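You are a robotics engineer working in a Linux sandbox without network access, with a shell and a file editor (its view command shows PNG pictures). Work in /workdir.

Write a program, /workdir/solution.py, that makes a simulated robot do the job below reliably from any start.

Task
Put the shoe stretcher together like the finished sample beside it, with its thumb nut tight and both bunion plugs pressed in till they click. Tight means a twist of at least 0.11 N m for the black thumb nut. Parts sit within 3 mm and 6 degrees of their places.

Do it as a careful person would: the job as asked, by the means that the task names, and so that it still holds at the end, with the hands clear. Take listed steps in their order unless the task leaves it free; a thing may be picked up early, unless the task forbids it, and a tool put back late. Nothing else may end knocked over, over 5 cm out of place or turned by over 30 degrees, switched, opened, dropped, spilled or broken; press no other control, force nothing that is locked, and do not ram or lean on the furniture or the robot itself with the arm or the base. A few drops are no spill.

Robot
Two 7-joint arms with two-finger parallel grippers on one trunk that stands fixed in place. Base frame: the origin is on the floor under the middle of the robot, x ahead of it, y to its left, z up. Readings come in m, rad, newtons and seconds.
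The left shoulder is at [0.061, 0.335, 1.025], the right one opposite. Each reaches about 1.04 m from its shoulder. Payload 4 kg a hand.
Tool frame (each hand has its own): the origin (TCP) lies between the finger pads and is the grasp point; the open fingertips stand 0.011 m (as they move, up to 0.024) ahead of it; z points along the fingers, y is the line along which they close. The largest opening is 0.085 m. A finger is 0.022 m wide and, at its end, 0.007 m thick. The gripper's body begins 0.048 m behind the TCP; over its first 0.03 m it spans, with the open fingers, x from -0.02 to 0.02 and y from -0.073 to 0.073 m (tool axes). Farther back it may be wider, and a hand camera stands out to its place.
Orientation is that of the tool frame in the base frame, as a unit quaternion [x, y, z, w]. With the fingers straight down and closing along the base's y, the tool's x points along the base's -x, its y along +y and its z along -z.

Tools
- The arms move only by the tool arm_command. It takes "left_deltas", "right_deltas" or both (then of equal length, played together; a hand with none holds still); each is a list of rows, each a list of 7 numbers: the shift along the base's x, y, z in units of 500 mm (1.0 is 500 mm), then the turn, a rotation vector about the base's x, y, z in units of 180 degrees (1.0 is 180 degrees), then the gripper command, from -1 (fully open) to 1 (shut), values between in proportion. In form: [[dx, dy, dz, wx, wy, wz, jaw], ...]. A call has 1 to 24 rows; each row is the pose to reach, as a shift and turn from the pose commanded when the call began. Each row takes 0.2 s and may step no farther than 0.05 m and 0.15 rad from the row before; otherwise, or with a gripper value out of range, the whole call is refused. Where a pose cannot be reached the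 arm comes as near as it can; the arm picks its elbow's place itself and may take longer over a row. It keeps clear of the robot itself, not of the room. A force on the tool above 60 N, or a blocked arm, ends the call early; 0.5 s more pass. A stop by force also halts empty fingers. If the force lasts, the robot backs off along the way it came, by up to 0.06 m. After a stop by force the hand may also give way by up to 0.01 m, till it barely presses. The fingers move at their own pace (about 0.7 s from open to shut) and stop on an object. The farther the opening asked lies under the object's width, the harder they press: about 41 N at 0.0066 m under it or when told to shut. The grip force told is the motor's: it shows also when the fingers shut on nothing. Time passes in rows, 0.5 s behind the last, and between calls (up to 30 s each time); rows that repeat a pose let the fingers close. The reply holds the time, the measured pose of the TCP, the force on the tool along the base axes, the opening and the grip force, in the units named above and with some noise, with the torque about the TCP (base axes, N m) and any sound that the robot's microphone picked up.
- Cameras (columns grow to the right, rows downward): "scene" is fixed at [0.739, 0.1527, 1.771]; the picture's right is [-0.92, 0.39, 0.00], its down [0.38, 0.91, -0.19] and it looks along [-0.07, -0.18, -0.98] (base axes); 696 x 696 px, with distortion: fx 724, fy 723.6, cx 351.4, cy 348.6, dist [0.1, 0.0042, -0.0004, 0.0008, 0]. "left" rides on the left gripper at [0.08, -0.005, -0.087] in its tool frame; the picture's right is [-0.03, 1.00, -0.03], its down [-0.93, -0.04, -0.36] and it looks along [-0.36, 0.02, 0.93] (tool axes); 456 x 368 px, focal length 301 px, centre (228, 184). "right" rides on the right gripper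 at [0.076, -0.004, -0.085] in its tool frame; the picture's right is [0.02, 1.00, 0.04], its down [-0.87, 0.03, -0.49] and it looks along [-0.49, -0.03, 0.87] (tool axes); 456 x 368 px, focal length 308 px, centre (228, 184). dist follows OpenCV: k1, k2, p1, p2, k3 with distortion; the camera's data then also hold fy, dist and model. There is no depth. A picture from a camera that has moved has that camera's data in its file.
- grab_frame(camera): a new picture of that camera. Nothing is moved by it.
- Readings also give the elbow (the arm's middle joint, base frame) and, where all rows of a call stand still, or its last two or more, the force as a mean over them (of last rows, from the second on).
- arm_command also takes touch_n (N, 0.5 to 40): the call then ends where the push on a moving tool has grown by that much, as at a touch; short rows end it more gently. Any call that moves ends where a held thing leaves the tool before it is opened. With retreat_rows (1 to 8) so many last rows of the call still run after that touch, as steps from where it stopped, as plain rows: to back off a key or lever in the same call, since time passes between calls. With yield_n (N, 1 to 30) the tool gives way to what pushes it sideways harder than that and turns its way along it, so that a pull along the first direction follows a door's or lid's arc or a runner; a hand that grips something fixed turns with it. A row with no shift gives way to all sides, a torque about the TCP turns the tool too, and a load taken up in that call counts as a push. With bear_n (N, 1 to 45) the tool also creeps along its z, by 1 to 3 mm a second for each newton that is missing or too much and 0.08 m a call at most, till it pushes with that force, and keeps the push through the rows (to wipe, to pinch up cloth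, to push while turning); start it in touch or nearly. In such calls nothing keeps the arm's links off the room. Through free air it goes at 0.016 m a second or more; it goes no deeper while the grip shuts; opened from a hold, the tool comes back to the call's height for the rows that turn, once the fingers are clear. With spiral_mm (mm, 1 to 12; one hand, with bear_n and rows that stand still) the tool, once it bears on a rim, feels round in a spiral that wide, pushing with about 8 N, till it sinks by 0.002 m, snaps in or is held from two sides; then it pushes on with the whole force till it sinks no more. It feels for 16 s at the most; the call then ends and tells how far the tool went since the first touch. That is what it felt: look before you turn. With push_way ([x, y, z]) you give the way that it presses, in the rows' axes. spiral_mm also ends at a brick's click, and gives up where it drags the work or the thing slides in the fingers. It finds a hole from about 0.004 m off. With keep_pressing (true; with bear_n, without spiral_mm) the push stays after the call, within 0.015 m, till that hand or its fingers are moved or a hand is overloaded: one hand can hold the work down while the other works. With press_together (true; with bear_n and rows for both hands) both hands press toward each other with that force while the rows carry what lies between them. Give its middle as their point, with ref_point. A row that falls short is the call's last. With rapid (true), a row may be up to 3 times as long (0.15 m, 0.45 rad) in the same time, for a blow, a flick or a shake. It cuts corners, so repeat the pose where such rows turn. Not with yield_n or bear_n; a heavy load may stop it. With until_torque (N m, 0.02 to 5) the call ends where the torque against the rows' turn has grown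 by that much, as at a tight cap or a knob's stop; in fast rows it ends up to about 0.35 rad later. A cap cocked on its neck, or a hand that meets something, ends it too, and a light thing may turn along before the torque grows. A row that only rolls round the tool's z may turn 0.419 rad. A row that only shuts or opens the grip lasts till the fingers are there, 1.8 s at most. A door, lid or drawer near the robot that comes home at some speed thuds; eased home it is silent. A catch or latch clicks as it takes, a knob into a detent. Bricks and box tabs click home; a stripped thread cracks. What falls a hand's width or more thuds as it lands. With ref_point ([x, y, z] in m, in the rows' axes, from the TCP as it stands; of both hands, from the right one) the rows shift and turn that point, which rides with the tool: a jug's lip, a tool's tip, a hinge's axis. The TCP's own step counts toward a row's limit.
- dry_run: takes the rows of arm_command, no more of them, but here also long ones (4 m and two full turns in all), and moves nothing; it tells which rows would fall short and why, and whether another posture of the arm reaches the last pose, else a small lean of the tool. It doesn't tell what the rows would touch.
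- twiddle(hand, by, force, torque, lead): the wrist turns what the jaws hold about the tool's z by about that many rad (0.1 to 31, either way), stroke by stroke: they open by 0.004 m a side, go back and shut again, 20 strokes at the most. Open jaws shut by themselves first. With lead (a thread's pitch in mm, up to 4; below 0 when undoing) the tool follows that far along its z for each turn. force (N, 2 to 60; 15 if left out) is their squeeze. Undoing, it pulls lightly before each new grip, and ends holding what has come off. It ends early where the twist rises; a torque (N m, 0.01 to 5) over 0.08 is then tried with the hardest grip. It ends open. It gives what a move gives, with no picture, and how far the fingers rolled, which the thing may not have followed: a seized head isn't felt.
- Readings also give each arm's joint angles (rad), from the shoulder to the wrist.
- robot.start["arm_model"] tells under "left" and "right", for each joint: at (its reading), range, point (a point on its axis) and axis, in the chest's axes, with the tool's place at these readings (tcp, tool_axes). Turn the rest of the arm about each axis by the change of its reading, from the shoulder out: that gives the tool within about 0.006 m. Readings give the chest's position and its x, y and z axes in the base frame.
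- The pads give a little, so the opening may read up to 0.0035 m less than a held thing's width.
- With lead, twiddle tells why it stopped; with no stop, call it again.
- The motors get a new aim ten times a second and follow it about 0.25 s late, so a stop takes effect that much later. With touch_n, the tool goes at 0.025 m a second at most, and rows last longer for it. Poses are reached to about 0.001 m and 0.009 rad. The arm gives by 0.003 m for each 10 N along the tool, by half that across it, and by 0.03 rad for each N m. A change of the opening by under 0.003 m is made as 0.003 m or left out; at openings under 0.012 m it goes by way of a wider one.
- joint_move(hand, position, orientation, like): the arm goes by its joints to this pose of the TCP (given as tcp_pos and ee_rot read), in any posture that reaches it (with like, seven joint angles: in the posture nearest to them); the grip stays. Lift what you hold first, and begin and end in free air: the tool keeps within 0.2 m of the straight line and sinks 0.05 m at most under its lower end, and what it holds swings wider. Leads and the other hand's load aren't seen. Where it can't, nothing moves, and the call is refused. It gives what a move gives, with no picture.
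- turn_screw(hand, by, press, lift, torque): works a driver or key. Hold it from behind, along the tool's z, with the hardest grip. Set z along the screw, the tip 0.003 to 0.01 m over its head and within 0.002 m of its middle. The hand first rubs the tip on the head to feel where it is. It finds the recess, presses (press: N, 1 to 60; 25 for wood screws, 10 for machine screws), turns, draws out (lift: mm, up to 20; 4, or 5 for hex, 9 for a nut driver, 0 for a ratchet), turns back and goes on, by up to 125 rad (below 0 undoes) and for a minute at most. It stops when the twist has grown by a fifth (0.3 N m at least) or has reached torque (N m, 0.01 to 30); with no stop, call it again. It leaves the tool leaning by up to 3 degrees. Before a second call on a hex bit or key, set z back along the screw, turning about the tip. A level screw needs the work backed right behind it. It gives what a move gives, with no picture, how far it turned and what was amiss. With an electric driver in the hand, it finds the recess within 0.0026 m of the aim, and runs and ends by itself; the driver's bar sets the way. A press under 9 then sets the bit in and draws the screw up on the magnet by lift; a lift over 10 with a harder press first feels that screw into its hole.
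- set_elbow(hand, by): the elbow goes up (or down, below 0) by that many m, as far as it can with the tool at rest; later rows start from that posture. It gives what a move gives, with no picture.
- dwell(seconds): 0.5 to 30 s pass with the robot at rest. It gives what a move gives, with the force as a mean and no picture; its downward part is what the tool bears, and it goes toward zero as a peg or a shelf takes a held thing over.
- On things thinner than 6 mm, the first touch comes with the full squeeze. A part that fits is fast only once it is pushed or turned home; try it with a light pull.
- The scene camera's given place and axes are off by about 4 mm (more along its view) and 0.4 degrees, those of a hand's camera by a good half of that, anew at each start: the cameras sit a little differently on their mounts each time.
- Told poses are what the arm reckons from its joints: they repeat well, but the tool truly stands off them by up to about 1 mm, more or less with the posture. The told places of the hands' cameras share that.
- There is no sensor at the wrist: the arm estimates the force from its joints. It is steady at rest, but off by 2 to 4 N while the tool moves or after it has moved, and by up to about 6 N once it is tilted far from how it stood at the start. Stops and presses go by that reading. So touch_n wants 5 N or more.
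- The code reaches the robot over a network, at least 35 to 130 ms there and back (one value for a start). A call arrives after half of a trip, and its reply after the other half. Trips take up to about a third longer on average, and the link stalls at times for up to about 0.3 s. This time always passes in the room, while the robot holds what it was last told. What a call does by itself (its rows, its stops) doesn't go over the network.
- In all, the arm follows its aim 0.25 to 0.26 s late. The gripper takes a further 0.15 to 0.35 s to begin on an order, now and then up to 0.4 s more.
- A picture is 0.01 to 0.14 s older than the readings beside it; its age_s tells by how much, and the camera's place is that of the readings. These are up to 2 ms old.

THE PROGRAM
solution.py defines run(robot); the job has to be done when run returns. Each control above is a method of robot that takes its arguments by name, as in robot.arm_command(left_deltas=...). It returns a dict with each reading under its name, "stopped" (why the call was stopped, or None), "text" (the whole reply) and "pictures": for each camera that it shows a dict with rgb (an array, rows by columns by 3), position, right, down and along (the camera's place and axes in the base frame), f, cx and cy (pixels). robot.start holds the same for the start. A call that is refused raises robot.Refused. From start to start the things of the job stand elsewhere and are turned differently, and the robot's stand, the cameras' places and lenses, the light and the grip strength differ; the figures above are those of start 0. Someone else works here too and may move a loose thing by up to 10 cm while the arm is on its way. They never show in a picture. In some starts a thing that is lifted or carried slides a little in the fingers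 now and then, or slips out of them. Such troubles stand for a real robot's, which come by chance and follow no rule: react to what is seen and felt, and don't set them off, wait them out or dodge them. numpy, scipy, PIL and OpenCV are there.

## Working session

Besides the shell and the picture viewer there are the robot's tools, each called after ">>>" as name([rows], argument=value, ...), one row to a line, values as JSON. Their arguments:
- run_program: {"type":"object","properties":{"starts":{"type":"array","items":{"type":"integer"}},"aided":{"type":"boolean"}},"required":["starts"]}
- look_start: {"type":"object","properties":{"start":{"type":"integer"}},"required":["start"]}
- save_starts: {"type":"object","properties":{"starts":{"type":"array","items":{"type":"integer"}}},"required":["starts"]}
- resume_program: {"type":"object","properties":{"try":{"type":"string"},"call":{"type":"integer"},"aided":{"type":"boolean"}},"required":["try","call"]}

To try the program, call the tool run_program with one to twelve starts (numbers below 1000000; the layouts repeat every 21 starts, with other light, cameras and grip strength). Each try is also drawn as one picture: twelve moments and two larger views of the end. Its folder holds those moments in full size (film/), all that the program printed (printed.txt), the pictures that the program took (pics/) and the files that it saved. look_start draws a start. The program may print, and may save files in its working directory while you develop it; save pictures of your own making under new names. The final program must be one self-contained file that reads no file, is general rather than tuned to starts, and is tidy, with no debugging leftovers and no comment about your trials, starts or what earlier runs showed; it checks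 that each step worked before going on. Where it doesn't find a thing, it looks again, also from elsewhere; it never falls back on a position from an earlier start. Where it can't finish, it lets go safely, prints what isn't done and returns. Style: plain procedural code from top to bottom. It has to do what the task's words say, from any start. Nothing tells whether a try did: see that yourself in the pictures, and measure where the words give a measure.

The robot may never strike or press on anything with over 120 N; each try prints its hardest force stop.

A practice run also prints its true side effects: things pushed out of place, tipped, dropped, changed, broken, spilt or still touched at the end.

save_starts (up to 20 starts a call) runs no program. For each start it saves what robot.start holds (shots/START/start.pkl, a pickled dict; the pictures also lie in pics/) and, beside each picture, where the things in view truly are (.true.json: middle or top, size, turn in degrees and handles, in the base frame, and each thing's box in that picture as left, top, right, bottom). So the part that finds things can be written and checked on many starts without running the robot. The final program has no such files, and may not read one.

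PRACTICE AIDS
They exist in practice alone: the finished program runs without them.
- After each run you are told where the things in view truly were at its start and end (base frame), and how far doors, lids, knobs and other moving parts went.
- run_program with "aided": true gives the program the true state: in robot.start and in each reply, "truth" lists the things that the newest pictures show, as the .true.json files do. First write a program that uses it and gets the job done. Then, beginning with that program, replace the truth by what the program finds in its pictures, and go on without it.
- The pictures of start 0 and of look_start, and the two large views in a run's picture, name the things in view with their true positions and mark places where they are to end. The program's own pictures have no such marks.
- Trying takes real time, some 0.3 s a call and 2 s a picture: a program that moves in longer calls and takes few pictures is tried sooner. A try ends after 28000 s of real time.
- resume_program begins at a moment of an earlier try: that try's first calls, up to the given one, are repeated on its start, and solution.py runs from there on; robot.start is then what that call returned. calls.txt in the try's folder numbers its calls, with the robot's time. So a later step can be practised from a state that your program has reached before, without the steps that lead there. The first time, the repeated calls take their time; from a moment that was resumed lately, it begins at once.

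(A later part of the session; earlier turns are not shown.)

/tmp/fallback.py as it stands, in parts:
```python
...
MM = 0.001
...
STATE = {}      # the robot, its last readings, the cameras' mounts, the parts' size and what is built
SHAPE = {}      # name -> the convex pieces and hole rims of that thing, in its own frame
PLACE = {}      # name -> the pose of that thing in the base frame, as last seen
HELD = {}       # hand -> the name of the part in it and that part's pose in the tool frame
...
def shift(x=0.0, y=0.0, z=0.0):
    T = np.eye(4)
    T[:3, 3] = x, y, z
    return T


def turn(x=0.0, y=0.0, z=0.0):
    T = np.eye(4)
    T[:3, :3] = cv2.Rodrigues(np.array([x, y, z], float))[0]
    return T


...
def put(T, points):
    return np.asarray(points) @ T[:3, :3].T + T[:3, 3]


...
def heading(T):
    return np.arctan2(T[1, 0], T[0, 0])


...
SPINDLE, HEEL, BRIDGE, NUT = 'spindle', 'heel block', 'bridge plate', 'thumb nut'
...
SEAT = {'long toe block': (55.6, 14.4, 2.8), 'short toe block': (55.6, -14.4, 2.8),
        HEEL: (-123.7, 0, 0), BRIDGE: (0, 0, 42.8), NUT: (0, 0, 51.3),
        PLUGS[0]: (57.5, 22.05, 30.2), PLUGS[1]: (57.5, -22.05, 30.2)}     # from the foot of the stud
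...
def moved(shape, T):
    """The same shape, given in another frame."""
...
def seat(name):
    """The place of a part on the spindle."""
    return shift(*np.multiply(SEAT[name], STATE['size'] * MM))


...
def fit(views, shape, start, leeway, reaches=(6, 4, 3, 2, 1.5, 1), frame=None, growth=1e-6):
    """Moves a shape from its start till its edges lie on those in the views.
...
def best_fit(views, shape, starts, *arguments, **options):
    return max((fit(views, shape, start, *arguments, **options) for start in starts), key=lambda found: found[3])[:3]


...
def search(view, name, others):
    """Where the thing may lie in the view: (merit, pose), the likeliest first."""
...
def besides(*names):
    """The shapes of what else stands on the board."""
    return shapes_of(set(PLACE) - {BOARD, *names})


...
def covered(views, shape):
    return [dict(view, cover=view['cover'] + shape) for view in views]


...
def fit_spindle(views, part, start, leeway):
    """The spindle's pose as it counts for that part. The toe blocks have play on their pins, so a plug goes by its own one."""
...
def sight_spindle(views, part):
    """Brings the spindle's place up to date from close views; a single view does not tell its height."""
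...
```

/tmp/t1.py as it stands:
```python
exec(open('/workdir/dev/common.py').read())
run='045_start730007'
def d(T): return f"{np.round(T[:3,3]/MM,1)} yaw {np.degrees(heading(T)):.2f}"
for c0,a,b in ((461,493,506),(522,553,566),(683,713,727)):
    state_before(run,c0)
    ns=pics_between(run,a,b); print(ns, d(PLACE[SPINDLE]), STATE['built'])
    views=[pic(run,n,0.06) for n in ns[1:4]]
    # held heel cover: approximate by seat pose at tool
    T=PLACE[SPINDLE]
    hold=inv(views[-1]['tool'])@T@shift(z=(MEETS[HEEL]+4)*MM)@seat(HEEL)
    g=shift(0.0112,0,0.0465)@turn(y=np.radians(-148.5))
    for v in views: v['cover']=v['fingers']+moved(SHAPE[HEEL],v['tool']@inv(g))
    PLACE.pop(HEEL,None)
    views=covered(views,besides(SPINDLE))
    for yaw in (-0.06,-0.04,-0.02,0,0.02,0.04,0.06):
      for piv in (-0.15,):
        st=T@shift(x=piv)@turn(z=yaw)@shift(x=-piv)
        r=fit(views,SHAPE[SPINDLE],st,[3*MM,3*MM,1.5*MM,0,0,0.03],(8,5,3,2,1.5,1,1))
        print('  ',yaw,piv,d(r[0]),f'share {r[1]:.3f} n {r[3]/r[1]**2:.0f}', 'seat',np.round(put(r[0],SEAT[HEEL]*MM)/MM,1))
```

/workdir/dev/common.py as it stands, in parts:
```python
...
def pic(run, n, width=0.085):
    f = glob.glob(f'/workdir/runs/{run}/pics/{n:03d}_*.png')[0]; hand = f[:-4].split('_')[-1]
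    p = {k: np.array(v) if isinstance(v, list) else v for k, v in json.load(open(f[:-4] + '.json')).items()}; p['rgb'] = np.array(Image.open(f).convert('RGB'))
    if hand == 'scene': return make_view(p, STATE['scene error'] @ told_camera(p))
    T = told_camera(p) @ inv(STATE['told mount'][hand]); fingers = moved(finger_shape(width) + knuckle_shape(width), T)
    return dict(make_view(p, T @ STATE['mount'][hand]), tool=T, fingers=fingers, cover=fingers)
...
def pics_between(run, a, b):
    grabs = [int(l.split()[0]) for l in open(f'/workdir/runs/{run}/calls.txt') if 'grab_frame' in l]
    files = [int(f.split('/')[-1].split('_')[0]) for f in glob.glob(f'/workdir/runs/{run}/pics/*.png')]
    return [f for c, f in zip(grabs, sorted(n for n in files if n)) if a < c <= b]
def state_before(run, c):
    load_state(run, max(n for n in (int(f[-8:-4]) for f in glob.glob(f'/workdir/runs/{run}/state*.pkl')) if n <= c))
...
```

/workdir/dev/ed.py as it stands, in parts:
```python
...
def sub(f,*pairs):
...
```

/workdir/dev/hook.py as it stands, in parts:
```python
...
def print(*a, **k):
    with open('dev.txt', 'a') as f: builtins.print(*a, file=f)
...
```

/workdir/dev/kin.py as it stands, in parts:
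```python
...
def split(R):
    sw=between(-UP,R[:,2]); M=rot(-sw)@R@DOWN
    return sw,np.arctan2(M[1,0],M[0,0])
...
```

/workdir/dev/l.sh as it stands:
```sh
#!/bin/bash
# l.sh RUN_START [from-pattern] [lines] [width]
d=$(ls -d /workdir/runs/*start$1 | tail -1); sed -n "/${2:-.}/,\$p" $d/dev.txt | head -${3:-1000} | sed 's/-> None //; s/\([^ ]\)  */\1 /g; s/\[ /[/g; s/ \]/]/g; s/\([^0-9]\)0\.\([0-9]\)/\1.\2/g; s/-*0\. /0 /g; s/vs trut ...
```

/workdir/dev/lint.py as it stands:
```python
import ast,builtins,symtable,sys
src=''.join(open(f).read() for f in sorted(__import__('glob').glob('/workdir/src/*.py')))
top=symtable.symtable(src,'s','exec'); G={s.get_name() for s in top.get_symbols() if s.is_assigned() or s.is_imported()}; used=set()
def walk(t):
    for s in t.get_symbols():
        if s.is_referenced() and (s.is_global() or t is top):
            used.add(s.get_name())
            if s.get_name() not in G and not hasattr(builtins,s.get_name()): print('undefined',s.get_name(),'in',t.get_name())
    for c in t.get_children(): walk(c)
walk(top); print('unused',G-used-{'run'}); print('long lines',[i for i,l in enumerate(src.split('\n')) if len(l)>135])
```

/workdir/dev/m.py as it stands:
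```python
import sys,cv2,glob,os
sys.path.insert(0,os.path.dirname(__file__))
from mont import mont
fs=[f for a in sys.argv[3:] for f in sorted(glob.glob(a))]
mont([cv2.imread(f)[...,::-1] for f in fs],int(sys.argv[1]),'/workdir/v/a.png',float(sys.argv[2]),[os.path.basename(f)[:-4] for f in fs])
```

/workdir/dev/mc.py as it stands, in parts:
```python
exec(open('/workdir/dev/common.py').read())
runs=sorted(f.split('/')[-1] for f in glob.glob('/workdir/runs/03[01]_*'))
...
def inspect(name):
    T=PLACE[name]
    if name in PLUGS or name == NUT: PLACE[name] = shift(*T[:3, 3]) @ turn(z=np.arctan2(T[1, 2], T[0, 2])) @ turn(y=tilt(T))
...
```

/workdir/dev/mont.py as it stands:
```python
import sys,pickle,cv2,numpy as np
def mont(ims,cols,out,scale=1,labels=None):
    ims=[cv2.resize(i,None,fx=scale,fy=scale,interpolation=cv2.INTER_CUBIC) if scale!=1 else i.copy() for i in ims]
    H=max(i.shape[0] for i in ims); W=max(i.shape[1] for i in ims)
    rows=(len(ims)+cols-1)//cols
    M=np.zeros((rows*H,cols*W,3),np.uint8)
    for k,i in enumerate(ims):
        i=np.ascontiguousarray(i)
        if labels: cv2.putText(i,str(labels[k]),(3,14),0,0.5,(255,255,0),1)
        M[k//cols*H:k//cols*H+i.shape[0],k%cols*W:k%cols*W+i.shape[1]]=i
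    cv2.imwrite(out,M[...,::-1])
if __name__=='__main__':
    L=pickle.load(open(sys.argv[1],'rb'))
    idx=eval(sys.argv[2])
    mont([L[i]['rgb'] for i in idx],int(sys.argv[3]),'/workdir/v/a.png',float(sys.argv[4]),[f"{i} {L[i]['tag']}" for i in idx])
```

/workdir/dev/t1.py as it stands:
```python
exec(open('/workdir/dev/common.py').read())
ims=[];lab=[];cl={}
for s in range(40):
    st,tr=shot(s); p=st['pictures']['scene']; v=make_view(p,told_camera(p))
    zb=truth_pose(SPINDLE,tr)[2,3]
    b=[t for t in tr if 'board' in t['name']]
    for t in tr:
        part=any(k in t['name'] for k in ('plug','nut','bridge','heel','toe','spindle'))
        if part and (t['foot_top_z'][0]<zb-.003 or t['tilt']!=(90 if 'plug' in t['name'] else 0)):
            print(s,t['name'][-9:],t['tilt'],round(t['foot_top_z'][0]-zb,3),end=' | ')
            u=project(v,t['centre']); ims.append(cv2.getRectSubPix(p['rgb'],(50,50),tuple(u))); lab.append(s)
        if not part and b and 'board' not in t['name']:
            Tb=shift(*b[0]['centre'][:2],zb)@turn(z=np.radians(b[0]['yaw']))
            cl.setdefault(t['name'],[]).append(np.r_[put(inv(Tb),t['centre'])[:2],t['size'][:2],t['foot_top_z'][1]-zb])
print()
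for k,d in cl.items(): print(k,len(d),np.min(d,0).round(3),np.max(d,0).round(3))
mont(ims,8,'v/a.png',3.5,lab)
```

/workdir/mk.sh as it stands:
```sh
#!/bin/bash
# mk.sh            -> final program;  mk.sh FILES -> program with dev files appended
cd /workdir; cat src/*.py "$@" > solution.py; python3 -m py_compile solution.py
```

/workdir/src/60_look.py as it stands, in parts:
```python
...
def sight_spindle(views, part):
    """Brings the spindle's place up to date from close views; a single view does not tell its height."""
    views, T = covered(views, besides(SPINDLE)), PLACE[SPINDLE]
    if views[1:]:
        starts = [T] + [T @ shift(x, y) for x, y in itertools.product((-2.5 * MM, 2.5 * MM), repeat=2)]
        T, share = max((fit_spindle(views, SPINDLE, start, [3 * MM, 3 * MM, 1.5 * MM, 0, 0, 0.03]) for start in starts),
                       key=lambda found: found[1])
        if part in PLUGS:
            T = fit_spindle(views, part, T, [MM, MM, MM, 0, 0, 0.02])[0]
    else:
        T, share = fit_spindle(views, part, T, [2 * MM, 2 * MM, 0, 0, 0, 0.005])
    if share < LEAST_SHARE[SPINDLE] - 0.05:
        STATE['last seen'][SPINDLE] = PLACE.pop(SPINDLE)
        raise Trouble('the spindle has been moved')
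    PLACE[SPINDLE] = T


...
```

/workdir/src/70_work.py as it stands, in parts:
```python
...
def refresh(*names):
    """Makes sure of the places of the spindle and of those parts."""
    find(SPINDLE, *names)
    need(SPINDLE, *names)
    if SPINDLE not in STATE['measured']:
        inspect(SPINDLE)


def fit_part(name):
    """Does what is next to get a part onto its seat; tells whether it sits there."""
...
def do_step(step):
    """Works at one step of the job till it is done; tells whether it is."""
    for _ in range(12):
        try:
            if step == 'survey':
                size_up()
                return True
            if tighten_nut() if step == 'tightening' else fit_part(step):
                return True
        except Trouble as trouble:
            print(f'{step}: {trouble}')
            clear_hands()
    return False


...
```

```bash
cd /workdir && cat src/20_shapes.py src/40_arm.py
```

```text
# ---------------------------------------------------------------- shapes (drawn in mm)
# A part stands on z = 0 and its x points toward the stretcher's toe.
# A plug's origin lies under its head, and its z runs from the stem to the dome.

TOE_STATIONS = np.array([0, .12, .25, .36, .5, .62, .74, .84, .91, .96, .985, 1])
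TOE_WIDTHS = [28.6, 32.3, 35.1, 36.5, 37.3, 36.9, 34.4, 29.8, 23.9, 16.9, 10.7, 6.1]
TOES = {'long toe block': (1, 139.2), 'short toe block': (-1, 129.8)}   # side of the spindle, length
PLUGS = ('first plug', 'second plug')
SPINDLE, HEEL, BRIDGE, NUT = 'spindle', 'heel block', 'bridge plate', 'thumb nut'
BLOCKS = (*TOES, HEEL)
BOARD, HOLDER, SAMPLE, LABEL = 'board', 'holder', 'sample', 'label'
SEAT = {'long toe block': (55.6, 14.4, 2.8), 'short toe block': (55.6, -14.4, 2.8),
        HEEL: (-123.7, 0, 0), BRIDGE: (0, 0, 42.8), NUT: (0, 0, 51.3),
        PLUGS[0]: (57.5, 22.05, 30.2), PLUGS[1]: (57.5, -22.05, 30.2)}     # from the foot of the stud
KNOB = (-205.5, 0, 19.5)
# How high over its seat a part meets its pins, stud or hole, under what height it is on them, and where it is let go.
MEETS = {**dict.fromkeys(TOES, 18.5), HEEL: 30, BRIDGE: 21, NUT: 12.5, **dict.fromkeys(PLUGS, 8)}
ENGAGED = {**dict.fromkeys(TOES, 15.5), HEEL: 5, BRIDGE: 5, NUT: 9, **dict.fromkeys(PLUGS, 9.5)}
LET_GO = {**dict.fromkeys(TOES, 14.5), HEEL: 3, BRIDGE: 3, NUT: 8, **dict.fromkeys(PLUGS, 6)}


def solid(rings, size):
    """A convex piece, lofted over rings of points; each edge knows the planes of its two faces."""
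    g = np.asarray(rings, float) * size * MM
    count, n = g.shape[:2]
    v, ahead = g.reshape(-1, 3), np.roll(g, -1, 1)
    caps = np.cross(g, ahead).sum(1)
    faces = np.concatenate([np.tile(-caps[0], (1, n, 1)), np.cross(ahead[1:] - g[:-1], g[1:] - ahead[:-1]),
                            np.tile(caps[-1], (1, n, 1))])
    faces *= np.sign(caps[-1] @ (g[-1] - g[0]).mean(0)) / (norm(faces, axis=2, keepdims=True) + 1e-18)
    index = np.arange(count * n).reshape(count, n)
    a = np.r_[index.ravel(), index[:-1].ravel()]
    b = np.r_[np.roll(index, -1, 1).ravel(), index[1:].ravel()]
    normals = np.stack([np.concatenate([faces[:-1], faces[1:-1]]),
                        np.concatenate([faces[1:], np.roll(faces[1:-1], 1, 1)])]).reshape(2, -1, 3)
    return dict(v=v, a=v[a], b=v[b], normals=normals, sharp=np.sum(normals[0] * normals[1], 1) < 0.5,
                planes=np.unique(ConvexHull(v).equations.round(6), axis=0))


def circle(radius, n):
    angle = np.arange(n) * 2 * PI / n
    return radius * np.c_[np.cos(angle), np.sin(angle)]


def rim(points, size):
    """The edge of a hole, counter-clockwise as seen from outside."""
    v = np.asarray(points, float) * size * MM
    return dict(v=v, a=v, b=np.roll(v, -1, 0), facing=unit(np.cross(v, np.roll(v, -1, 0)).sum(0)))


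def hole(x, y, z, radius, slope=0.0):
    c = circle(radius, 16)
    return np.c_[c + [x, y], z + slope * c[:, 0]]


def prism(outline, low, high):
    return np.array([[(x, y, z) for x, y in outline] for z in (low, high)])


def lathe(profile, n=24):
    return np.array([np.c_[circle(radius, n), np.full(n, z)] for radius, z in profile])


def rounded(half_x, half_y, radius):
    corners = [(1, 1), (-1, 1), (-1, -1), (1, -1)]
    return [(sx * (half_x - radius) + radius * np.cos(a), sy * (half_y - radius) + radius * np.sin(a))
            for k, (sx, sy) in enumerate(corners) for a in (k + np.linspace(0, 1, 5)) * PI / 2]


def moved(shape, T):
    """The same shape, given in another frame."""
    pieces = []
    for piece in shape:
        piece = dict(piece, **{key: put(T, piece[key]) for key in 'vab'})
        if 'planes' in piece:
            piece.update(normals=piece['normals'] @ T[:3, :3].T, planes=piece['planes'] @ inv(T))
        else:
            piece.update(facing=T[:3, :3] @ piece['facing'])
        pieces.append(piece)
    return pieces


def corners(name):
    return np.vstack([piece['v'] for piece in SHAPE[name]])


def middle(name, T):
    return put(T, (corners(name).min(0) + corners(name).max(0)) / 2)


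def shapes_of(names):
    """The shapes of those things where they lie."""
    return [piece for name in names for piece in moved(SHAPE[name], PLACE[name])]


def toe_top(x):
    return min(40.0, 40.0 - 0.311 * (x + 39.8))


def toe_shape(side, length, size):
    """A toe block; its origin lies midway between its two pin holes."""
    stations = -74.4 + TOE_STATIONS * length
    stations[2] = -39.8
    xs = np.sort(np.r_[stations, (stations[1:] + stations[:-1]) / 2])
    arc = np.linspace(0, PI / 2, 9)
    rings = []
    for x, width in zip(xs, PchipInterpolator(stations, TOE_WIDTHS)(xs)):
        across = np.r_[0, 0.88, 0.965, np.abs(np.cos(arc)) ** 0.455]
        up = np.r_[0, 0, 0.048, 0.12 + 0.88 * np.sin(arc) ** 0.455]
        rings.append(np.c_[np.full(12, x), side * (width * across - 8.63), toe_top(x) * up])
    holes = [hole(x, 0, toe_top(x), 3.07, -0.311) for x in (-28.6, 28.6)] + [hole(1.9, side * 7.65, 27.35, 2.45)]
    return [solid(rings, size)] + [rim(points, size) for points in holes]


def spindle_shape(size):
    """The spindle; its origin lies under the stud."""
    edge = [(-21, 25.5), (28.9, 33.25), (68.8, 31.3), (95.4, 18.9)]
    pieces = [prism(edge + [(x, -y) for x, y in edge[::-1]], 0, 2.7),
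              prism([(-21, 4.65), (21.1, 4.65), (21.1, -4.65), (-21, -4.65)], 2.7, 31.3),
              lathe([(2.9, 31.3), (2.9, 62.5), (1.9, 63.5)], 12)]
    pieces += [lathe([(2.5, 2.7), (2.5, 18), (1.3, 21)], 12) + [x, y, 0] for x in (27, 84.2) for y in (14.4, -14.4)]
    turned = [[(3.7, -189.2), (3.7, -21)], [(10.2, -98.8), (10.2, -94.2)], [(10.2, -153.2), (10.2, -148.6)],
              [(7.3, -221.8), (17.6, -215.3), (19.1, -205.5), (17.6, -195.7), (9.6, -189.2)]]
    pieces += [lathe(profile)[..., [2, 0, 1]] + [0, 0, 19.5] for profile in turned]
    return [solid(rings, size) for rings in pieces]


def seat(name):
    """The place of a part on the spindle."""
    return shift(*np.multiply(SEAT[name], STATE['size'] * MM))


def over_seat(name):
    return (name in SEAT and {name, SPINDLE} <= set(PLACE)
            and norm((PLACE[name] - PLACE[SPINDLE] @ seat(name))[:2, 3]) < 6 * MM)


def make_shapes(size):
    STATE['size'] = size
    for name, (side, length) in TOES.items():
        SHAPE[name] = toe_shape(side, length, size)
    SHAPE[SPINDLE] = spindle_shape(size)
    back = [(3 - 26.8 * np.cos(a), 25.75 * np.sin(a)) for a in np.linspace(-PI / 2, PI / 2, 21)]
    slot = prism([(23.8, 5.2), (23.8, -5.2), (-23.3, -5.2), (-23.3, 5.2)], 0, 23.9).reshape(-1, 3)
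    SHAPE[HEEL] = [solid(prism([(23.8, -24.8)] + back + [(23.8, 24.8)], 0, 49.6), size)]
    SHAPE[HEEL] += [rim(slot[face], size) for face in ([0, 4, 5, 1], [2, 6, 7, 3], [0, 1, 2, 3])]
    for name, rings in ((BRIDGE, prism(rounded(12.2, 22, 5.9), 0, 8.4)), (NUT, lathe([(12, 0), (12, 13)]))):
        SHAPE[name] = [solid(rings, size), rim(hole(0, 0, rings[1, 0, 2], 3.3), size), rim(hole(0, 0, 0, 3.3)[::-1], size)]
    for name in PLUGS:
        SHAPE[name] = [solid(lathe([(7.75, 0), (7.75, 8.45), (6.5, 11.1), (3.9, 12.9), (0.8, 13.7)]), size),
                       solid(lathe([(1.4, -7.7), (2.45, -6.5), (2.45, 0)], 12), size)]
    SHAPE[BOARD] = [solid(prism(rounded(371.5, 167, 8), -11.5, 0), size)]
    SHAPE[HOLDER] = [solid(prism(rounded(39, 12.5, 2), 0, 10), size)] + [rim(hole(x, 0, 10, 2.7), size) for x in (-26, 26)]
    SHAPE[LABEL] = [solid(prism(rounded(62.5, 16.5, 0.5), 0, 0.6), size)]
    SHAPE[SAMPLE] = SHAPE[SPINDLE] + [piece for name in SEAT for piece in moved(SHAPE[name], seat(name))]


def set_built(names):
    """From here on these parts count as pieces of the spindle."""
    STATE['built'] = names
    SHAPE[SPINDLE] = spindle_shape(STATE['size']) + [piece for name in names for piece in moved(SHAPE[name], seat(name))]
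    for name in names:
        PLACE.pop(name, None)


def tip_lead(width):
    """How far the fingertips stand ahead of the TCP at that opening."""
    return (np.sqrt(57.15 ** 2 - (width / MM / 2 - 5.2) ** 2) - 32.55) * MM


def finger_shape(width):
    """The pads and the plates behind them, in the tool frame."""
    tip, half = tip_lead(width) / MM, width / MM / 2
    outline = [(x, z + tip - 10) for x, z in rounded(10.89, 10, 4.87)[:10]] + [(-10.89, tip - 37.2), (10.89, tip - 37.2)]
    return [solid(prism(outline, side * (half + near), side * (half + far))[..., [0, 2, 1]], 1)
            for side in (1, -1) for near, far in ((-0.08, 1.36), (1.36, 6.53))]


def knuckle_shape(width):
    """Roughly the rest of the fingers, in the tool frame."""
    tip, half = tip_lead(width) / MM, width / MM / 2
    support = [(half + 6, tip - 6), (half + 13.5, tip - 6), (half + 13.5, tip - 37), (half + 6, tip - 37)]
    links = [(half, tip - 37), (half + 14, tip - 37), (half + 31, tip - 44), (half / 3 + 61, -72), (half / 3 + 55, -90), (5, -90)]
    return [solid(prism(np.multiply(outline, [side, 1]), -thick, thick)[..., [2, 0, 1]], 1)
            for side in (1, -1) for outline, thick in ((support, 7.5), (links, 17))]


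# ---------------------------------------------------------------- the arms

def call(control, **arguments):
    """Runs one of the robot's controls and keeps its readings."""
    robot = STATE['robot']
    try:
        reply = getattr(robot, control)(**arguments)
    except robot.Refused as refusal:
        raise Trouble(f'the robot refused {control}: {refusal}')
    STATE['readings'].update(reply)
    STATE['clicked'] |= 'heard: snap' in reply['text'] or 'heard: click' in reply['text']
    for hand in list(HELD):
        if 'left the tool' in str(reply.get('stopped')) or reading(hand, 'gripper_width') < STATE['opening'][hand] + 2 * MM:
            name, hold = HELD.pop(hand)
            STATE['last seen'][name] = tool(hand) @ hold
            PLACE[name] = STATE['last seen'][name]
            if not over_seat(name):
                del PLACE[name]
            STATE['tumbled'].add(name)
            raise Trouble(f'the {name} has slipped out of the {hand} hand')
    return reply


def reading(hand, what):
    return np.array(STATE['readings'][f'{hand}_{what}'])


def tool(hand):
    T = shift(*reading(hand, 'tcp_pos'))
    T[:3, :3] = Rotation.from_quat(reading(hand, 'ee_rot')).as_matrix()
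    return T


def shoulder(hand):
    return np.array([0.06, 0.33 * SIDE[hand], 1.025])


def posture(hand, T):
    """The arm's stretch and its wrist's bend and roll at tool poses, with the elbow up and outward."""
    x, y, z, tcp = (T[..., :3, k] for k in range(4))
    wrist = tcp - WRIST_TO_TCP * z - shoulder(hand)
    stretch, way = norm(wrist, axis=-1, keepdims=True), unit(wrist)
    along = np.minimum((UPPER_ARM ** 2 - FOREARM ** 2 + stretch ** 2) / (2 * stretch), UPPER_ARM)
    outward = 0.825 * unit(UP - way * way[..., 2:]) + 0.565 * SIDE[hand] * unit(np.cross(UP, way))
    forearm = unit(wrist - along * way - np.sqrt(UPPER_ARM ** 2 - along ** 2) * outward)
    hinge = np.cross(z, forearm)
    return (stretch[..., 0], np.arctan2(norm(hinge, axis=-1), np.sum(forearm * z, -1)),
            SIDE[hand] * np.arctan2(np.sum(hinge * x, -1), np.sum(hinge * y, -1)))


def strain(hand, T, limit=1.0):
    """How near the arm is to its limits at tool poses; endless where it cannot reach them."""
    stretch, bend, roll = posture(hand, T)
    use = np.abs([(stretch - 0.53) / 0.184, (bend - 1.18) / 0.75, roll / 2.65])
    return np.where(use.max(0) < limit, np.sum(use ** 6, 0), np.inf)


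def lean_and_yaw(T):
    lean = between(-UP, T[:3, 2])
    return lean, heading(turn(*-lean) @ T @ DOWN)


def play(hand, poses, **options):
    """One call of arm_command through these poses."""
    now = tool(hand)
    jaw = float(np.clip(1 - 2 * STATE['opening'][hand] / FULL_OPENING, -1, 1))
    rows = [np.r_[(T[:3, 3] - now[:3, 3]) / 0.5, rotvec(T @ inv(now)) / PI, jaw].tolist() for T in poses]
    return call('arm_command', **{hand + '_deltas': rows}, **options)


def line_to(hand, goal, step, split=1):
    """Poses on the straight line to the goal, turning the way round that the wrist allows."""
    now = tool(hand)
    (lean, yaw), (end_lean, end_yaw) = lean_and_yaw(now), lean_and_yaw(goal)
    spin = wrap(end_yaw - yaw)
    if abs(spin) > 0.5:
        wanted = -SIDE[hand] * (posture(hand, goal)[2] - reading(hand, 'joint angles')[6])
        spin = wanted + wrap(spin - wanted)
    count = split * (int(max(apart(goal, now) / step, (abs(spin) + norm(end_lean - lean)) / 0.13)) + 1)
    return [shift(*(now[:3, 3] + t * (goal - now)[:3, 3])) @ turn(*(lean + t * (end_lean - lean)))
            @ turn(z=yaw + t * spin) @ DOWN for t in np.arange(1, count + 1) / count]


def follow(hand, poses):
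    """Moves through free air; raises Trouble where the tool does not get there."""
    for first in range(0, len(poses), 23):
        rows = poses[first:first + 23]
        reply = play(hand, rows + rows[-1:])
        if reply['stopped']:
            raise Trouble(f'the {hand} arm was stopped: {reply["stopped"]}')
        if apart(tool(hand), rows[-1]) > 0.012 or norm(rotvec(rows[-1] @ inv(tool(hand)))) > 0.06:
            raise Trouble(f'the {hand} arm fell short')


def move(hand, goal, step=0.03):
    follow(hand, line_to(hand, goal, step))


def lower(hand, goal, force):
    """Moves slowly to the goal or to a touch; tells whether it touched."""
    rest = reading(hand, 'ft_force')[2]
    while True:
        poses = line_to(hand, goal, 4 * MM if apart(tool(hand), goal) > 0.04 else 2 * MM)
        stopped = play(hand, poses[:24], touch_n=force)['stopped']
        if stopped or len(poses) <= 24:
            return bool(stopped) or reading(hand, 'ft_force')[2] - rest > force


def settle(hand, goal):
    """Moves to a nearby pose and takes up what is left of the error."""
    for _ in range(4):
        move(hand, goal, 0.01)
        if apart(tool(hand), goal) < 0.3 * MM and norm(rotvec(goal @ inv(tool(hand)))) < 0.005:
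            break


def grip(hand, opening):
    """Drives the fingers to that opening and gives the opening at which they came to rest."""
    STATE['opening'][hand] = opening
    for _ in range(4):
        before = reading(hand, 'gripper_width')
        play(hand, [tool(hand)] * 3)
        width = float(reading(hand, 'gripper_width'))
        if abs(width - opening) < 3.5 * MM or abs(width - before) < MM:
            break
    return width


def picture_at_rest(hand):
    """A picture is a little older than the place that it tells, so the hand first has to come to rest."""
    call('dwell', seconds=0.5)
    return call('grab_frame', camera=hand)['pictures'][hand]


def calibrate(hand):
    """Finds where the hand's camera really sits, by the open fingers that it sees."""
    pictures = STATE['robot'].start['pictures'][hand], picture_at_rest(hand)
    told = inv(tool(hand)) @ told_camera(pictures[1])
    views, fingers = [make_view(picture, told) for picture in pictures], finger_shape(reading(hand, 'gripper_width'))
    starts = [shift(*point) for point in itertools.product(np.arange(-6, 7, 3) * MM, repeat=3)]
    error, share, _ = best_fit(views, fingers, starts, [3 * MM] * 3 + [0.003] * 3, (6, 4, 2, 1, 1), told)
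    STATE['mount'][hand] = inv(error) @ told if share > 0.5 else told
    STATE['told mount'][hand] = told


def look(hand):
    """A new view from a hand's camera."""
    picture = picture_at_rest(hand)
    T = told_camera(picture) @ inv(STATE['told mount'][hand])
    width = reading(hand, 'gripper_width')
    fingers = moved(finger_shape(width) + knuckle_shape(width), T)
    load = moved(SHAPE[HELD[hand][0]], T @ HELD[hand][1]) if hand in HELD else []
    return dict(make_view(picture, T @ STATE['mount'][hand]), tool=T, fingers=fingers, cover=fingers + load)
```

```bash
cd /workdir && sed -i 's/SEAT\[HEEL\]\*MM/np.array(SEAT[HEEL])*MM/' /tmp/t1.py && python3 /tmp/t1.py; python3 dev/m.py 2 1.0 runs/045_start730007/o070*.jpg runs/045_start730007/o079*.jpg; ls runs/045_start730007/o07*.jpg
```

```text
[534, 537, 540, 543] [685.6   2.  722.5] yaw -93.53 ['long toe block', 'short toe block']
   -0.06 -0.15 [678.9   2.2 722. ] yaw -95.65 share 0.575 n 383 seat [691.1 125.3 721.9]
   -0.04 -0.15 [682.6   1.8 722.1] yaw -94.60 share 0.549 n 382 seat [692.5 125.1 722. ]
   -0.02 -0.15 [682.8   1.8 722.1] yaw -94.54 share 0.554 n 382 seat [692.6 125.1 722. ]
   0 -0.15 [689.2   1.4 722.1] yaw -92.76 share 0.605 n 382 seat [695.1 124.9 722. ]
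   0.02 -0.15 [689.3   1.3 722.1] yaw -92.71 share 0.609 n 382 seat [695.2 124.9 722. ]
   0.04 -0.15 [689.5   1.3 722.1] yaw -92.66 share 0.614 n 382 seat [695.2 124.9 722. ]
   0.06 -0.15 [693.3   1.2 722.1] yaw -91.57 share 0.592 n 382 seat [696.7 124.9 722.1]
[595, 599, 602, 605] [689.3   1.3 722. ] yaw -92.69 ['long toe block', 'short toe block']
   -0.06 -0.15 [682.6   1.9 721.6] yaw -94.69 share 0.566 n 389 seat [692.7 125.2 721.5]
   -0.04 -0.15 [682.7   1.9 721.6] yaw -94.64 share 0.555 n 389 seat [692.8 125.2 721.5]
   -0.02 -0.15 [689.1   1.5 721.6] yaw -92.87 share 0.579 n 385 seat [695.3 125.  721.5]
   0 -0.15 [689.3   1.5 721.6] yaw -92.81 share 0.580 n 385 seat [695.4 125.  721.6]
   0.02 -0.15 [689.5   1.5 721.6] yaw -92.76 share 0.581 n 385 seat [695.4 125.  721.5]
   0.04 -0.15 [693.3   1.3 721.6] yaw -91.67 share 0.584 n 384 seat [696.9 125.  721.5]
   0.06 -0.15 [693.5   1.3 721.6] yaw -91.62 share 0.584 n 384 seat [697.  125.  721.5]
[759, 762, 765, 768] [690.4   1.2 721.6] yaw -92.83 ['long toe block', 'short toe block']
   -0.06 -0.15 [683.2   1.9 721.5] yaw -95.80 share 0.558 n 385 seat [695.7 124.9 721.4]
   -0.04 -0.15 [683.3   1.9 721.5] yaw -95.76 share 0.556 n 385 seat [695.7 124.9 721.4]
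   -0.02 -0.15 [689.7   1.2 721.7] yaw -93.95 share 0.604 n 385 seat [698.2 124.6 721.7]
   0 -0.15 [689.8   1.2 721.7] yaw -93.92 share 0.606 n 385 seat [698.3 124.6 721.7]
   0.02 -0.15 [690.    1.2 721.7] yaw -93.87 share 0.604 n 385 seat [698.3 124.6 721.6]
   0.04 -0.15 [693.8   1.  721.5] yaw -92.79 share 0.613 n 386 seat [699.8 124.6 721.5]
   0.06 -0.15 [693.9   1.  721.5] yaw -92.75 share 0.607 n 387 seat [699.8 124.6 721.5]
runs/045_start730007/o070_sight_spindle.jpg
runs/045_start730007/o071_check_hold.jpg
runs/045_start730007/o072_sight_spindle.jpg
runs/045_start730007/o073_check_hold.jpg
runs/045_start730007/o074_measure.jpg
runs/045_start730007/o075_measure.jpg
runs/045_start730007/o076_take.jpg
runs/045_start730007/o077_check_hold.jpg
runs/045_start730007/o078_check_hold.jpg
runs/045_start730007/o079_sight_spindle.jpg
```

View /workdir/v/a.png

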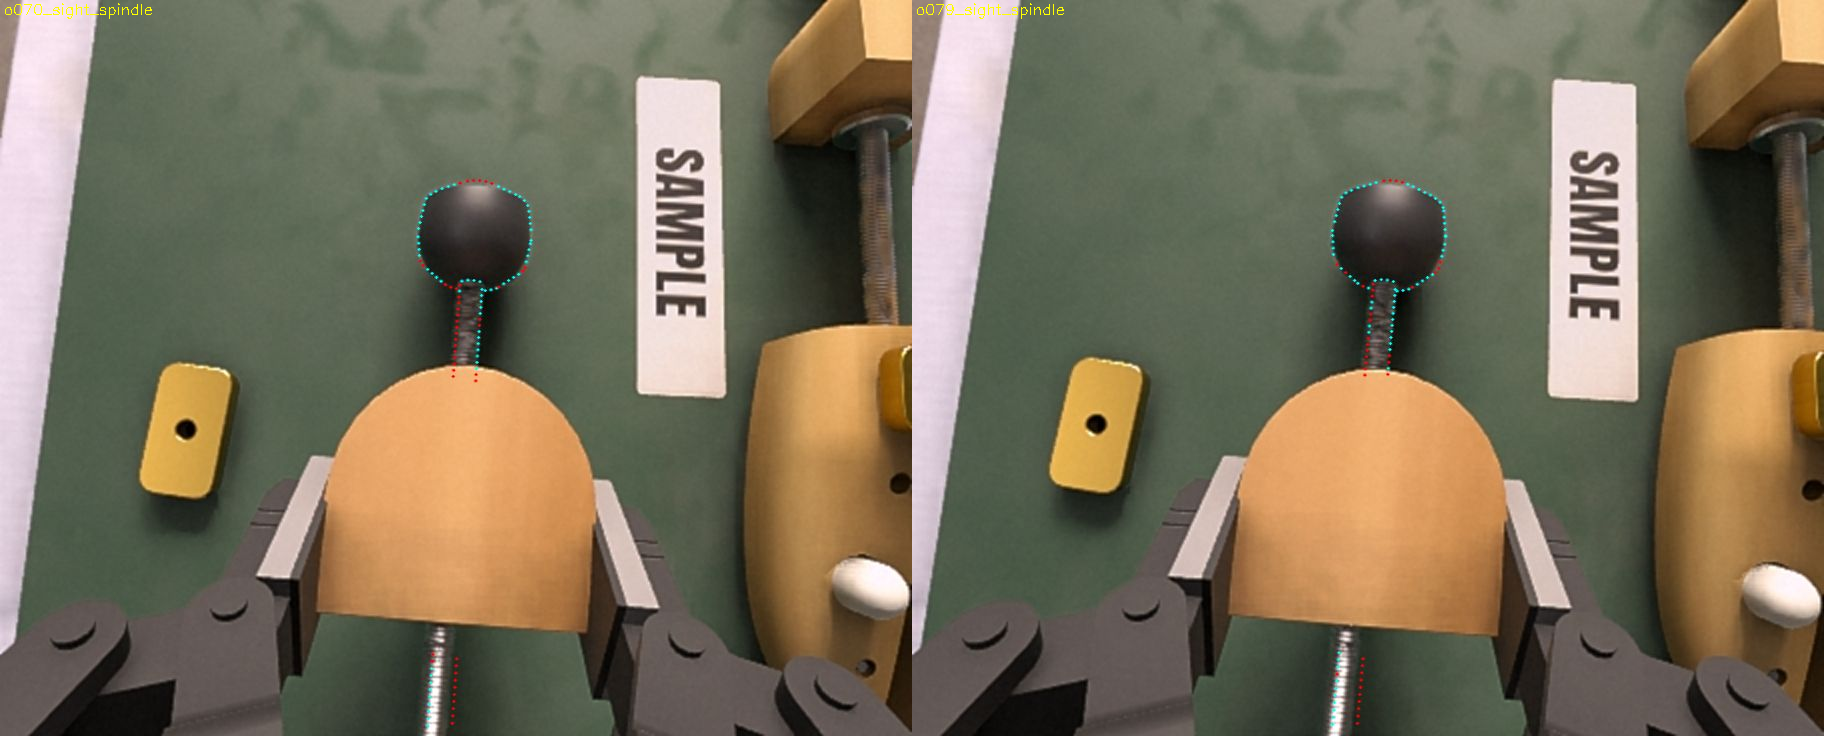

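```bash
cd /workdir && cat dev/ed.py && python3 - <<'EOF'
exec(open('dev/ed.py').read())
sub('60', '''    """Brings the spindle's place up to date from close views; a single view does not tell its height."""
    views, T = covered(views, besides(SPINDLE)), PLACE[SPINDLE]
    if views[1:]:
        starts = [T] + [T @ shift(x, y) for x, y in itertools.product((-2.5 * MM, 2.5 * MM), repeat=2)]
''', '''    """Brings the spindle's place up to date from close views; a single view does not tell its height.

    The held heel hides too much to tell the heading: that is kept, but for a swing about the heavy toe end.
    """
    views, T = covered(views, besides(SPINDLE)), PLACE[SPINDLE]
    starts = [T] + [T @ shift(x, y) for x, y in itertools.product((-2.5 * MM, 2.5 * MM), repeat=2) if views[1:]]
    if part == HEEL and HELD:
        leeway = [3 * MM, 3 * MM, 1.5 * MM, 0, 0, 0] if views[1:] else [2 * MM, 0.2 * MM, 0, 0, 0, 0.01]
        T, share, _ = best_fit(views, SHAPE[SPINDLE], starts, leeway, (8, 5, 3, 2, 1.5, 1, 1), T @ shift(x=0.04))
    elif views[1:]:
''')
sub('70', '''    if SPINDLE not in STATE['measured']:
        inspect(SPINDLE)''', '''    if SPINDLE not in STATE['measured'] or HEEL in names:
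        inspect(SPINDLE)''',
'''            print(f'{step}: {trouble}')
''', '''            print(f'{step}: {trouble}')
            STATE['measured'].discard(SPINDLE)
''')
EOF
grep -n "measured" src/*.py; ls -d runs/* | wc -l; ls runs/*/dev.txt | tail -50 | tr '\n' ' '
```

```text
import sys
def sub(f,*pairs):
    import glob
    f=glob.glob(f'/workdir/src/{f}*')[0] if f[0].isdigit() else f
    s=open(f).read()
    for a,b in zip(pairs[::2],pairs[1::2]):
        if isinstance(a,tuple):
            i=s.index(a[0]); j=s.index(a[1],i+1) if a[1] else len(s); s=s[:i]+b+s[j:]
        else:
            assert s.count(a)==1,(s.count(a),a); s=s.replace(a,b)
    open(f,'w').write(s)
src/60_look.py:130:                STATE['measured'].discard(name)
src/60_look.py:230:    STATE['measured'].add(name)
src/70_work.py:151:    STATE['measured'].discard(SPINDLE)
src/70_work.py:269:    if SPINDLE not in STATE['measured'] or HEEL in names:
src/70_work.py:425:            STATE['measured'].discard(SPINDLE)
src/70_work.py:432:                  'told mount': {}, 'built': [], 'measured': set(), 'tumbled': set(), 'last seen': {}, 'not at': {},
186
runs/030_start300007/dev.txt runs/030_start300008/dev.txt runs/030_start300009/dev.txt runs/030_start300010/dev.txt runs/030_start300011/dev.txt runs/030_start300012/dev.txt runs/030_start300013/dev.txt runs/030_start300014/dev.txt runs/030_start300017/dev.txt runs/030_start300038/dev.txt runs/030_start300059/dev.txt runs/031_start300015/dev.txt runs/031_start300016/dev.txt runs/031_start300018/dev.txt runs/031_start300019/dev.txt runs/031_start300020/dev.txt runs/031_start300021/dev.txt runs/031_start300022/dev.txt runs/031_start300023/dev.txt runs/031_start300024/dev.txt runs/031_start300025/dev.txt runs/031_start300026/dev.txt runs/031_start300031/dev.txt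 runs/032_start300010/dev.txt runs/032_start300011/dev.txt runs/032_start300013/dev.txt runs/032_start300019/dev.txt runs/032_start300022/dev.txt runs/032_start300025/dev.txt runs/035_start511002/dev.txt runs/035_start511003/dev.txt runs/035_start511004/dev.txt runs/035_start511005/dev.txt runs/035_start511006/dev.txt runs/035_start511007/dev.txt runs/035_start511008/dev.txt runs/035_start511009/dev.txt runs/035_start511010/dev.txt runs/035_start511012/dev.txt runs/041_start620003/dev.txt runs/041_start620006/dev.txt runs/041_start620007/dev.txt runs/041_start620008/dev.txt runs/044_start730002/dev.txt runs/045_start730002/dev.txt runs/045_start730003/dev.txt runs/045_start730005/dev.txt runs/045_start730007/dev.txt runs/045_start730010/dev.txt runs/045_start730012/dev.txt 
```

```bash
cd /workdir && cat > /tmp/t2.py <<'EOF'
exec(open('/workdir/dev/common.py').read())
def d(T): return f"{np.round(put(T,np.array(SEAT[HEEL])*MM)/MM,1)} {np.degrees(heading(T)):.2f}"
def old(views):
    views, T = covered(views, besides(SPINDLE)), PLACE[SPINDLE]
    if views[1:]:
        starts = [T] + [T @ shift(x, y) for x, y in itertools.product((-2.5 * MM, 2.5 * MM), repeat=2)]
        return max((fit_spindle(views, SPINDLE, start, [3 * MM, 3 * MM, 1.5 * MM, 0, 0, 0.03]) for start in starts), key=lambda found: found[1])
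    return fit_spindle(views, HEEL, T, [2 * MM, 2 * MM, 0, 0, 0, 0.005])
for f in sorted(glob.glob('/workdir/runs/04[15]_*/dev.txt')+glob.glob('/workdir/runs/035_*/dev.txt')):
    run=f.split('/')[-2]; txt=open(f).read()
    try:
        i=txt.index('fit_part(heel block)')
        m=re.compile(r'put_on\((\w+), G<\[([^\]]*)\] r\[([^\]]*)\].*?#(\d+)').search(txt,i)
        p=np.array(m[2].split(),float)*MM; r=np.radians(np.array(m[3].split(),float)); a=int(m[4])
        b=int(re.compile(r'lower 7N.*#(\d+)').search(txt,m.end())[1])
        state_before(run,a); ns=pics_between(run,a,b+2)
        g=shift(*p)@turn(*r)
        views=[pic(run,n,0.05) for n in ns[1:6]]
        for v in views: v['cover']=v['fingers']+moved(SHAPE[HEEL],v['tool']@inv(g))
        PLACE.pop(HEEL,None); P=PLACE[SPINDLE]
        if '730007' in run: P=PLACE[SPINDLE]=P@shift(x=0.04)@turn(z=np.radians(-1.2))@shift(x=-0.04)
        A,sa=old(views[:3]); PLACE[SPINDLE]=A; A2,sa2=old(views[3:4])
        PLACE[SPINDLE]=P; HELD['right']=(HEEL,inv(g))
        sight_spindle(views[:3],HEEL); B=PLACE[SPINDLE]; sight_spindle(views[3:4],HEEL); B2=PLACE[SPINDLE]
        sb=fit(covered(views[:3],besides(SPINDLE)),SHAPE[SPINDLE],B,[0]*6,(1,))[1]
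        print(run, np.round(np.degrees(r)), f'dyaw old {np.degrees(heading(inv(P)@A)):.2f} {np.degrees(heading(inv(P)@A2)):.2f} new {np.degrees(heading(inv(P)@B2)):.2f} share {sa:.2f}/{sb:.2f}','seat new-old',np.round((inv(A2@seat(HEEL))@B2@seat(HEEL))[:3,3]/MM,1))
    except Exception as e: print(run,'ERR',repr(e)[:80])
EOF
python3 /tmp/t2.py
```

```text
035_start511002 [-118. -118.  -18.] dyaw old -0.21 -0.22 new -0.24 share 0.67/0.67 seat new-old [-0.1 -0.   0.2]
035_start511003 [  0. 163.   0.] dyaw old 0.07 0.10 new 0.10 share 0.65/0.66 seat new-old [-0.  0.  0.]
035_start511004 [-118. -118.  -18.] dyaw old -0.18 -0.21 new -0.03 share 0.60/0.57 seat new-old [-0.   0.  -0.2]
035_start511005 ERR KeyError('fingers')
035_start511006 ERR KeyError('fingers')
035_start511007 [180.  -0.   0.] dyaw old 0.31 0.29 new -0.07 share 0.64/0.64 seat new-old [0.  0.4 0. ]
035_start511008 [  0. 180.   0.] dyaw old 0.01 -0.02 new 0.01 share 0.56/0.56 seat new-old [-0.   0.1  0. ]
035_start511009 [180.  -0.   0.] dyaw old -0.05 -0.09 new -0.11 share 0.74/0.73 seat new-old [0.  0.  0.1]
035_start511010 [178.  -0.  27.] dyaw old 0.27 0.16 new 0.09 share 0.62/0.61 seat new-old [ 0.   0.1 -0.1]
035_start511012 [  -0. -163.   -0.] dyaw old -0.16 -0.16 new -0.10 share 0.52/0.52 seat new-old [-0.  0.  0.]
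041_start620003 [-110. -110.  -31.] dyaw old 0.03 0.01 new -0.04 share 0.71/0.71 seat new-old [ 0. -0. -0.]
041_start620006 [-118. -118.  -18.] dyaw old 0.02 0.01 new -0.03 share 0.58/0.58 seat new-old [ 0. -0. -0.]
041_start620007 ERR KeyError('fingers')
041_start620008 [  0. 163.   0.] dyaw old 0.01 -0.03 new -0.05 share 0.72/0.71 seat new-old [-0.1 -0.   0.1]
045_start730002 [  -0. -148.   -0.] dyaw old -0.27 -0.23 new -0.04 share 0.60/0.62 seat new-old [0.1 0.2 0.1]
045_start730003 [  -0. -148.   -0.] dyaw old -1.07 -1.09 new 0.05 share 0.51/0.48 seat new-old [0.1 1.6 0.2]
045_start730005 [-110. -110.  -31.] dyaw old 0.01 0.03 new -0.06 share 0.68/0.68 seat new-old [-0.  -0.1 -0. ]
045_start730007 [  -0. -148.   -0.] dyaw old 1.97 2.02 new 0.11 share 0.60/0.53 seat new-old [-0.1 -2.9 -0.1]
045_start730010 ERR KeyError('fingers')
045_start730012 [173.  -0.  49.] dyaw old 0.07 0.02 new -0.04 share 0.57/0.58 seat new-old [-0.  0.  0.]
```

```bash
cd /workdir && dev/l.sh 730003 "." 2000 150 | grep -E "measure\(spindle|sight_spindle|fit_part\(|lower 7N|miss" | awk '/fit_part\(bridge/{exit} 1' | tail -28; python3 dev/m.py 1 1.0 $(grep -A12 "put_on(right, G<\[11.2" runs/045_start730003/dev.txt | grep sight_spindle | head -1 | grep -o "o[0-9][0-9][0-9]" | sed 's#.*#runs/045_start730003/&_sight_spindle.jpg#')
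```

```text
 note_missing() -> .
fit_part(short) #222 t=365.8
 note_missing() -> .
fit_part(short) #257 t=424.3
 note_missing() -> .
  measure(spindle) -> ([743. -153.9 726.6] r[.4 .5 -99.3], .5652, 1) share .57 moved [.6 2.7 .4] r[0 0 .8] o037
  measure(spindle) -> ([742.9 -153.7 726.4] r[0 0 -99.5], .6014, 1) share .60 moved [-.1 .1 .1] r[0 0 -.1] o038
  measure(spindle) -> ([742.9 -153.7 726.4] r[0 0 -99.5], .6026, 1) share .60 moved [0 0 -2.5] r[0 0 -0.] o039
fit_part(short) #302 t=493.9
 note_missing() -> . +short [644. -219.]
  sight_spindle(short) share .82 moved [-2.1 -1.2 .7] r[0 0 -.3] o048
   miss [3. 1.1 51.4]
  sight_spindle(short) share .81 moved [0 -.2 -0.] r[0 0 -.1] o050
   miss [-.8 -1.6 22.2]
  lower 7N -> True left [-.4 -.7 12.9] dF [.7 .5 .9] #352
  sight_spindle(short) share .84 moved [0 .9 0.] r[0 0 -.1] o052
   miss [.7 -.9 9.9]
  sight_spindle(short) share .71 moved [-1.6 4.4 .7] r[0 0 .9] o053
fit_part(heel) #368 t=587.2
 note_missing() -> .
  sight_spindle(heel) share .52 moved [1.6 3.4 -1.] r[0 0 1.] o060
   miss [-4.5 -1.1 9.8]
  sight_spindle(heel) share .55 moved [-.2 -.1 0.] r[0 0 0.] o062
   miss [-.2 .3 33.8]
  lower 7N -> False left [.1 -.3 2.1] dF [-1.6 .4 5.3] #419
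  sight_spindle(heel) share .52 moved [.1 1.7 -0.] r[0 0 -.1] o064
   miss [0 -1.8 -.9]
  sight_spindle(heel) share .49 moved [-.6 -3.4 -.4] r[0 0 -.9] o065
```

```bash
cd /workdir && ./mk.sh && python3 dev/lint.py && ./mk.sh dev/hook.py dev/trace.py && wc -l solution.py
```

```text
unused set()
long lines []
2120 solution.py
```

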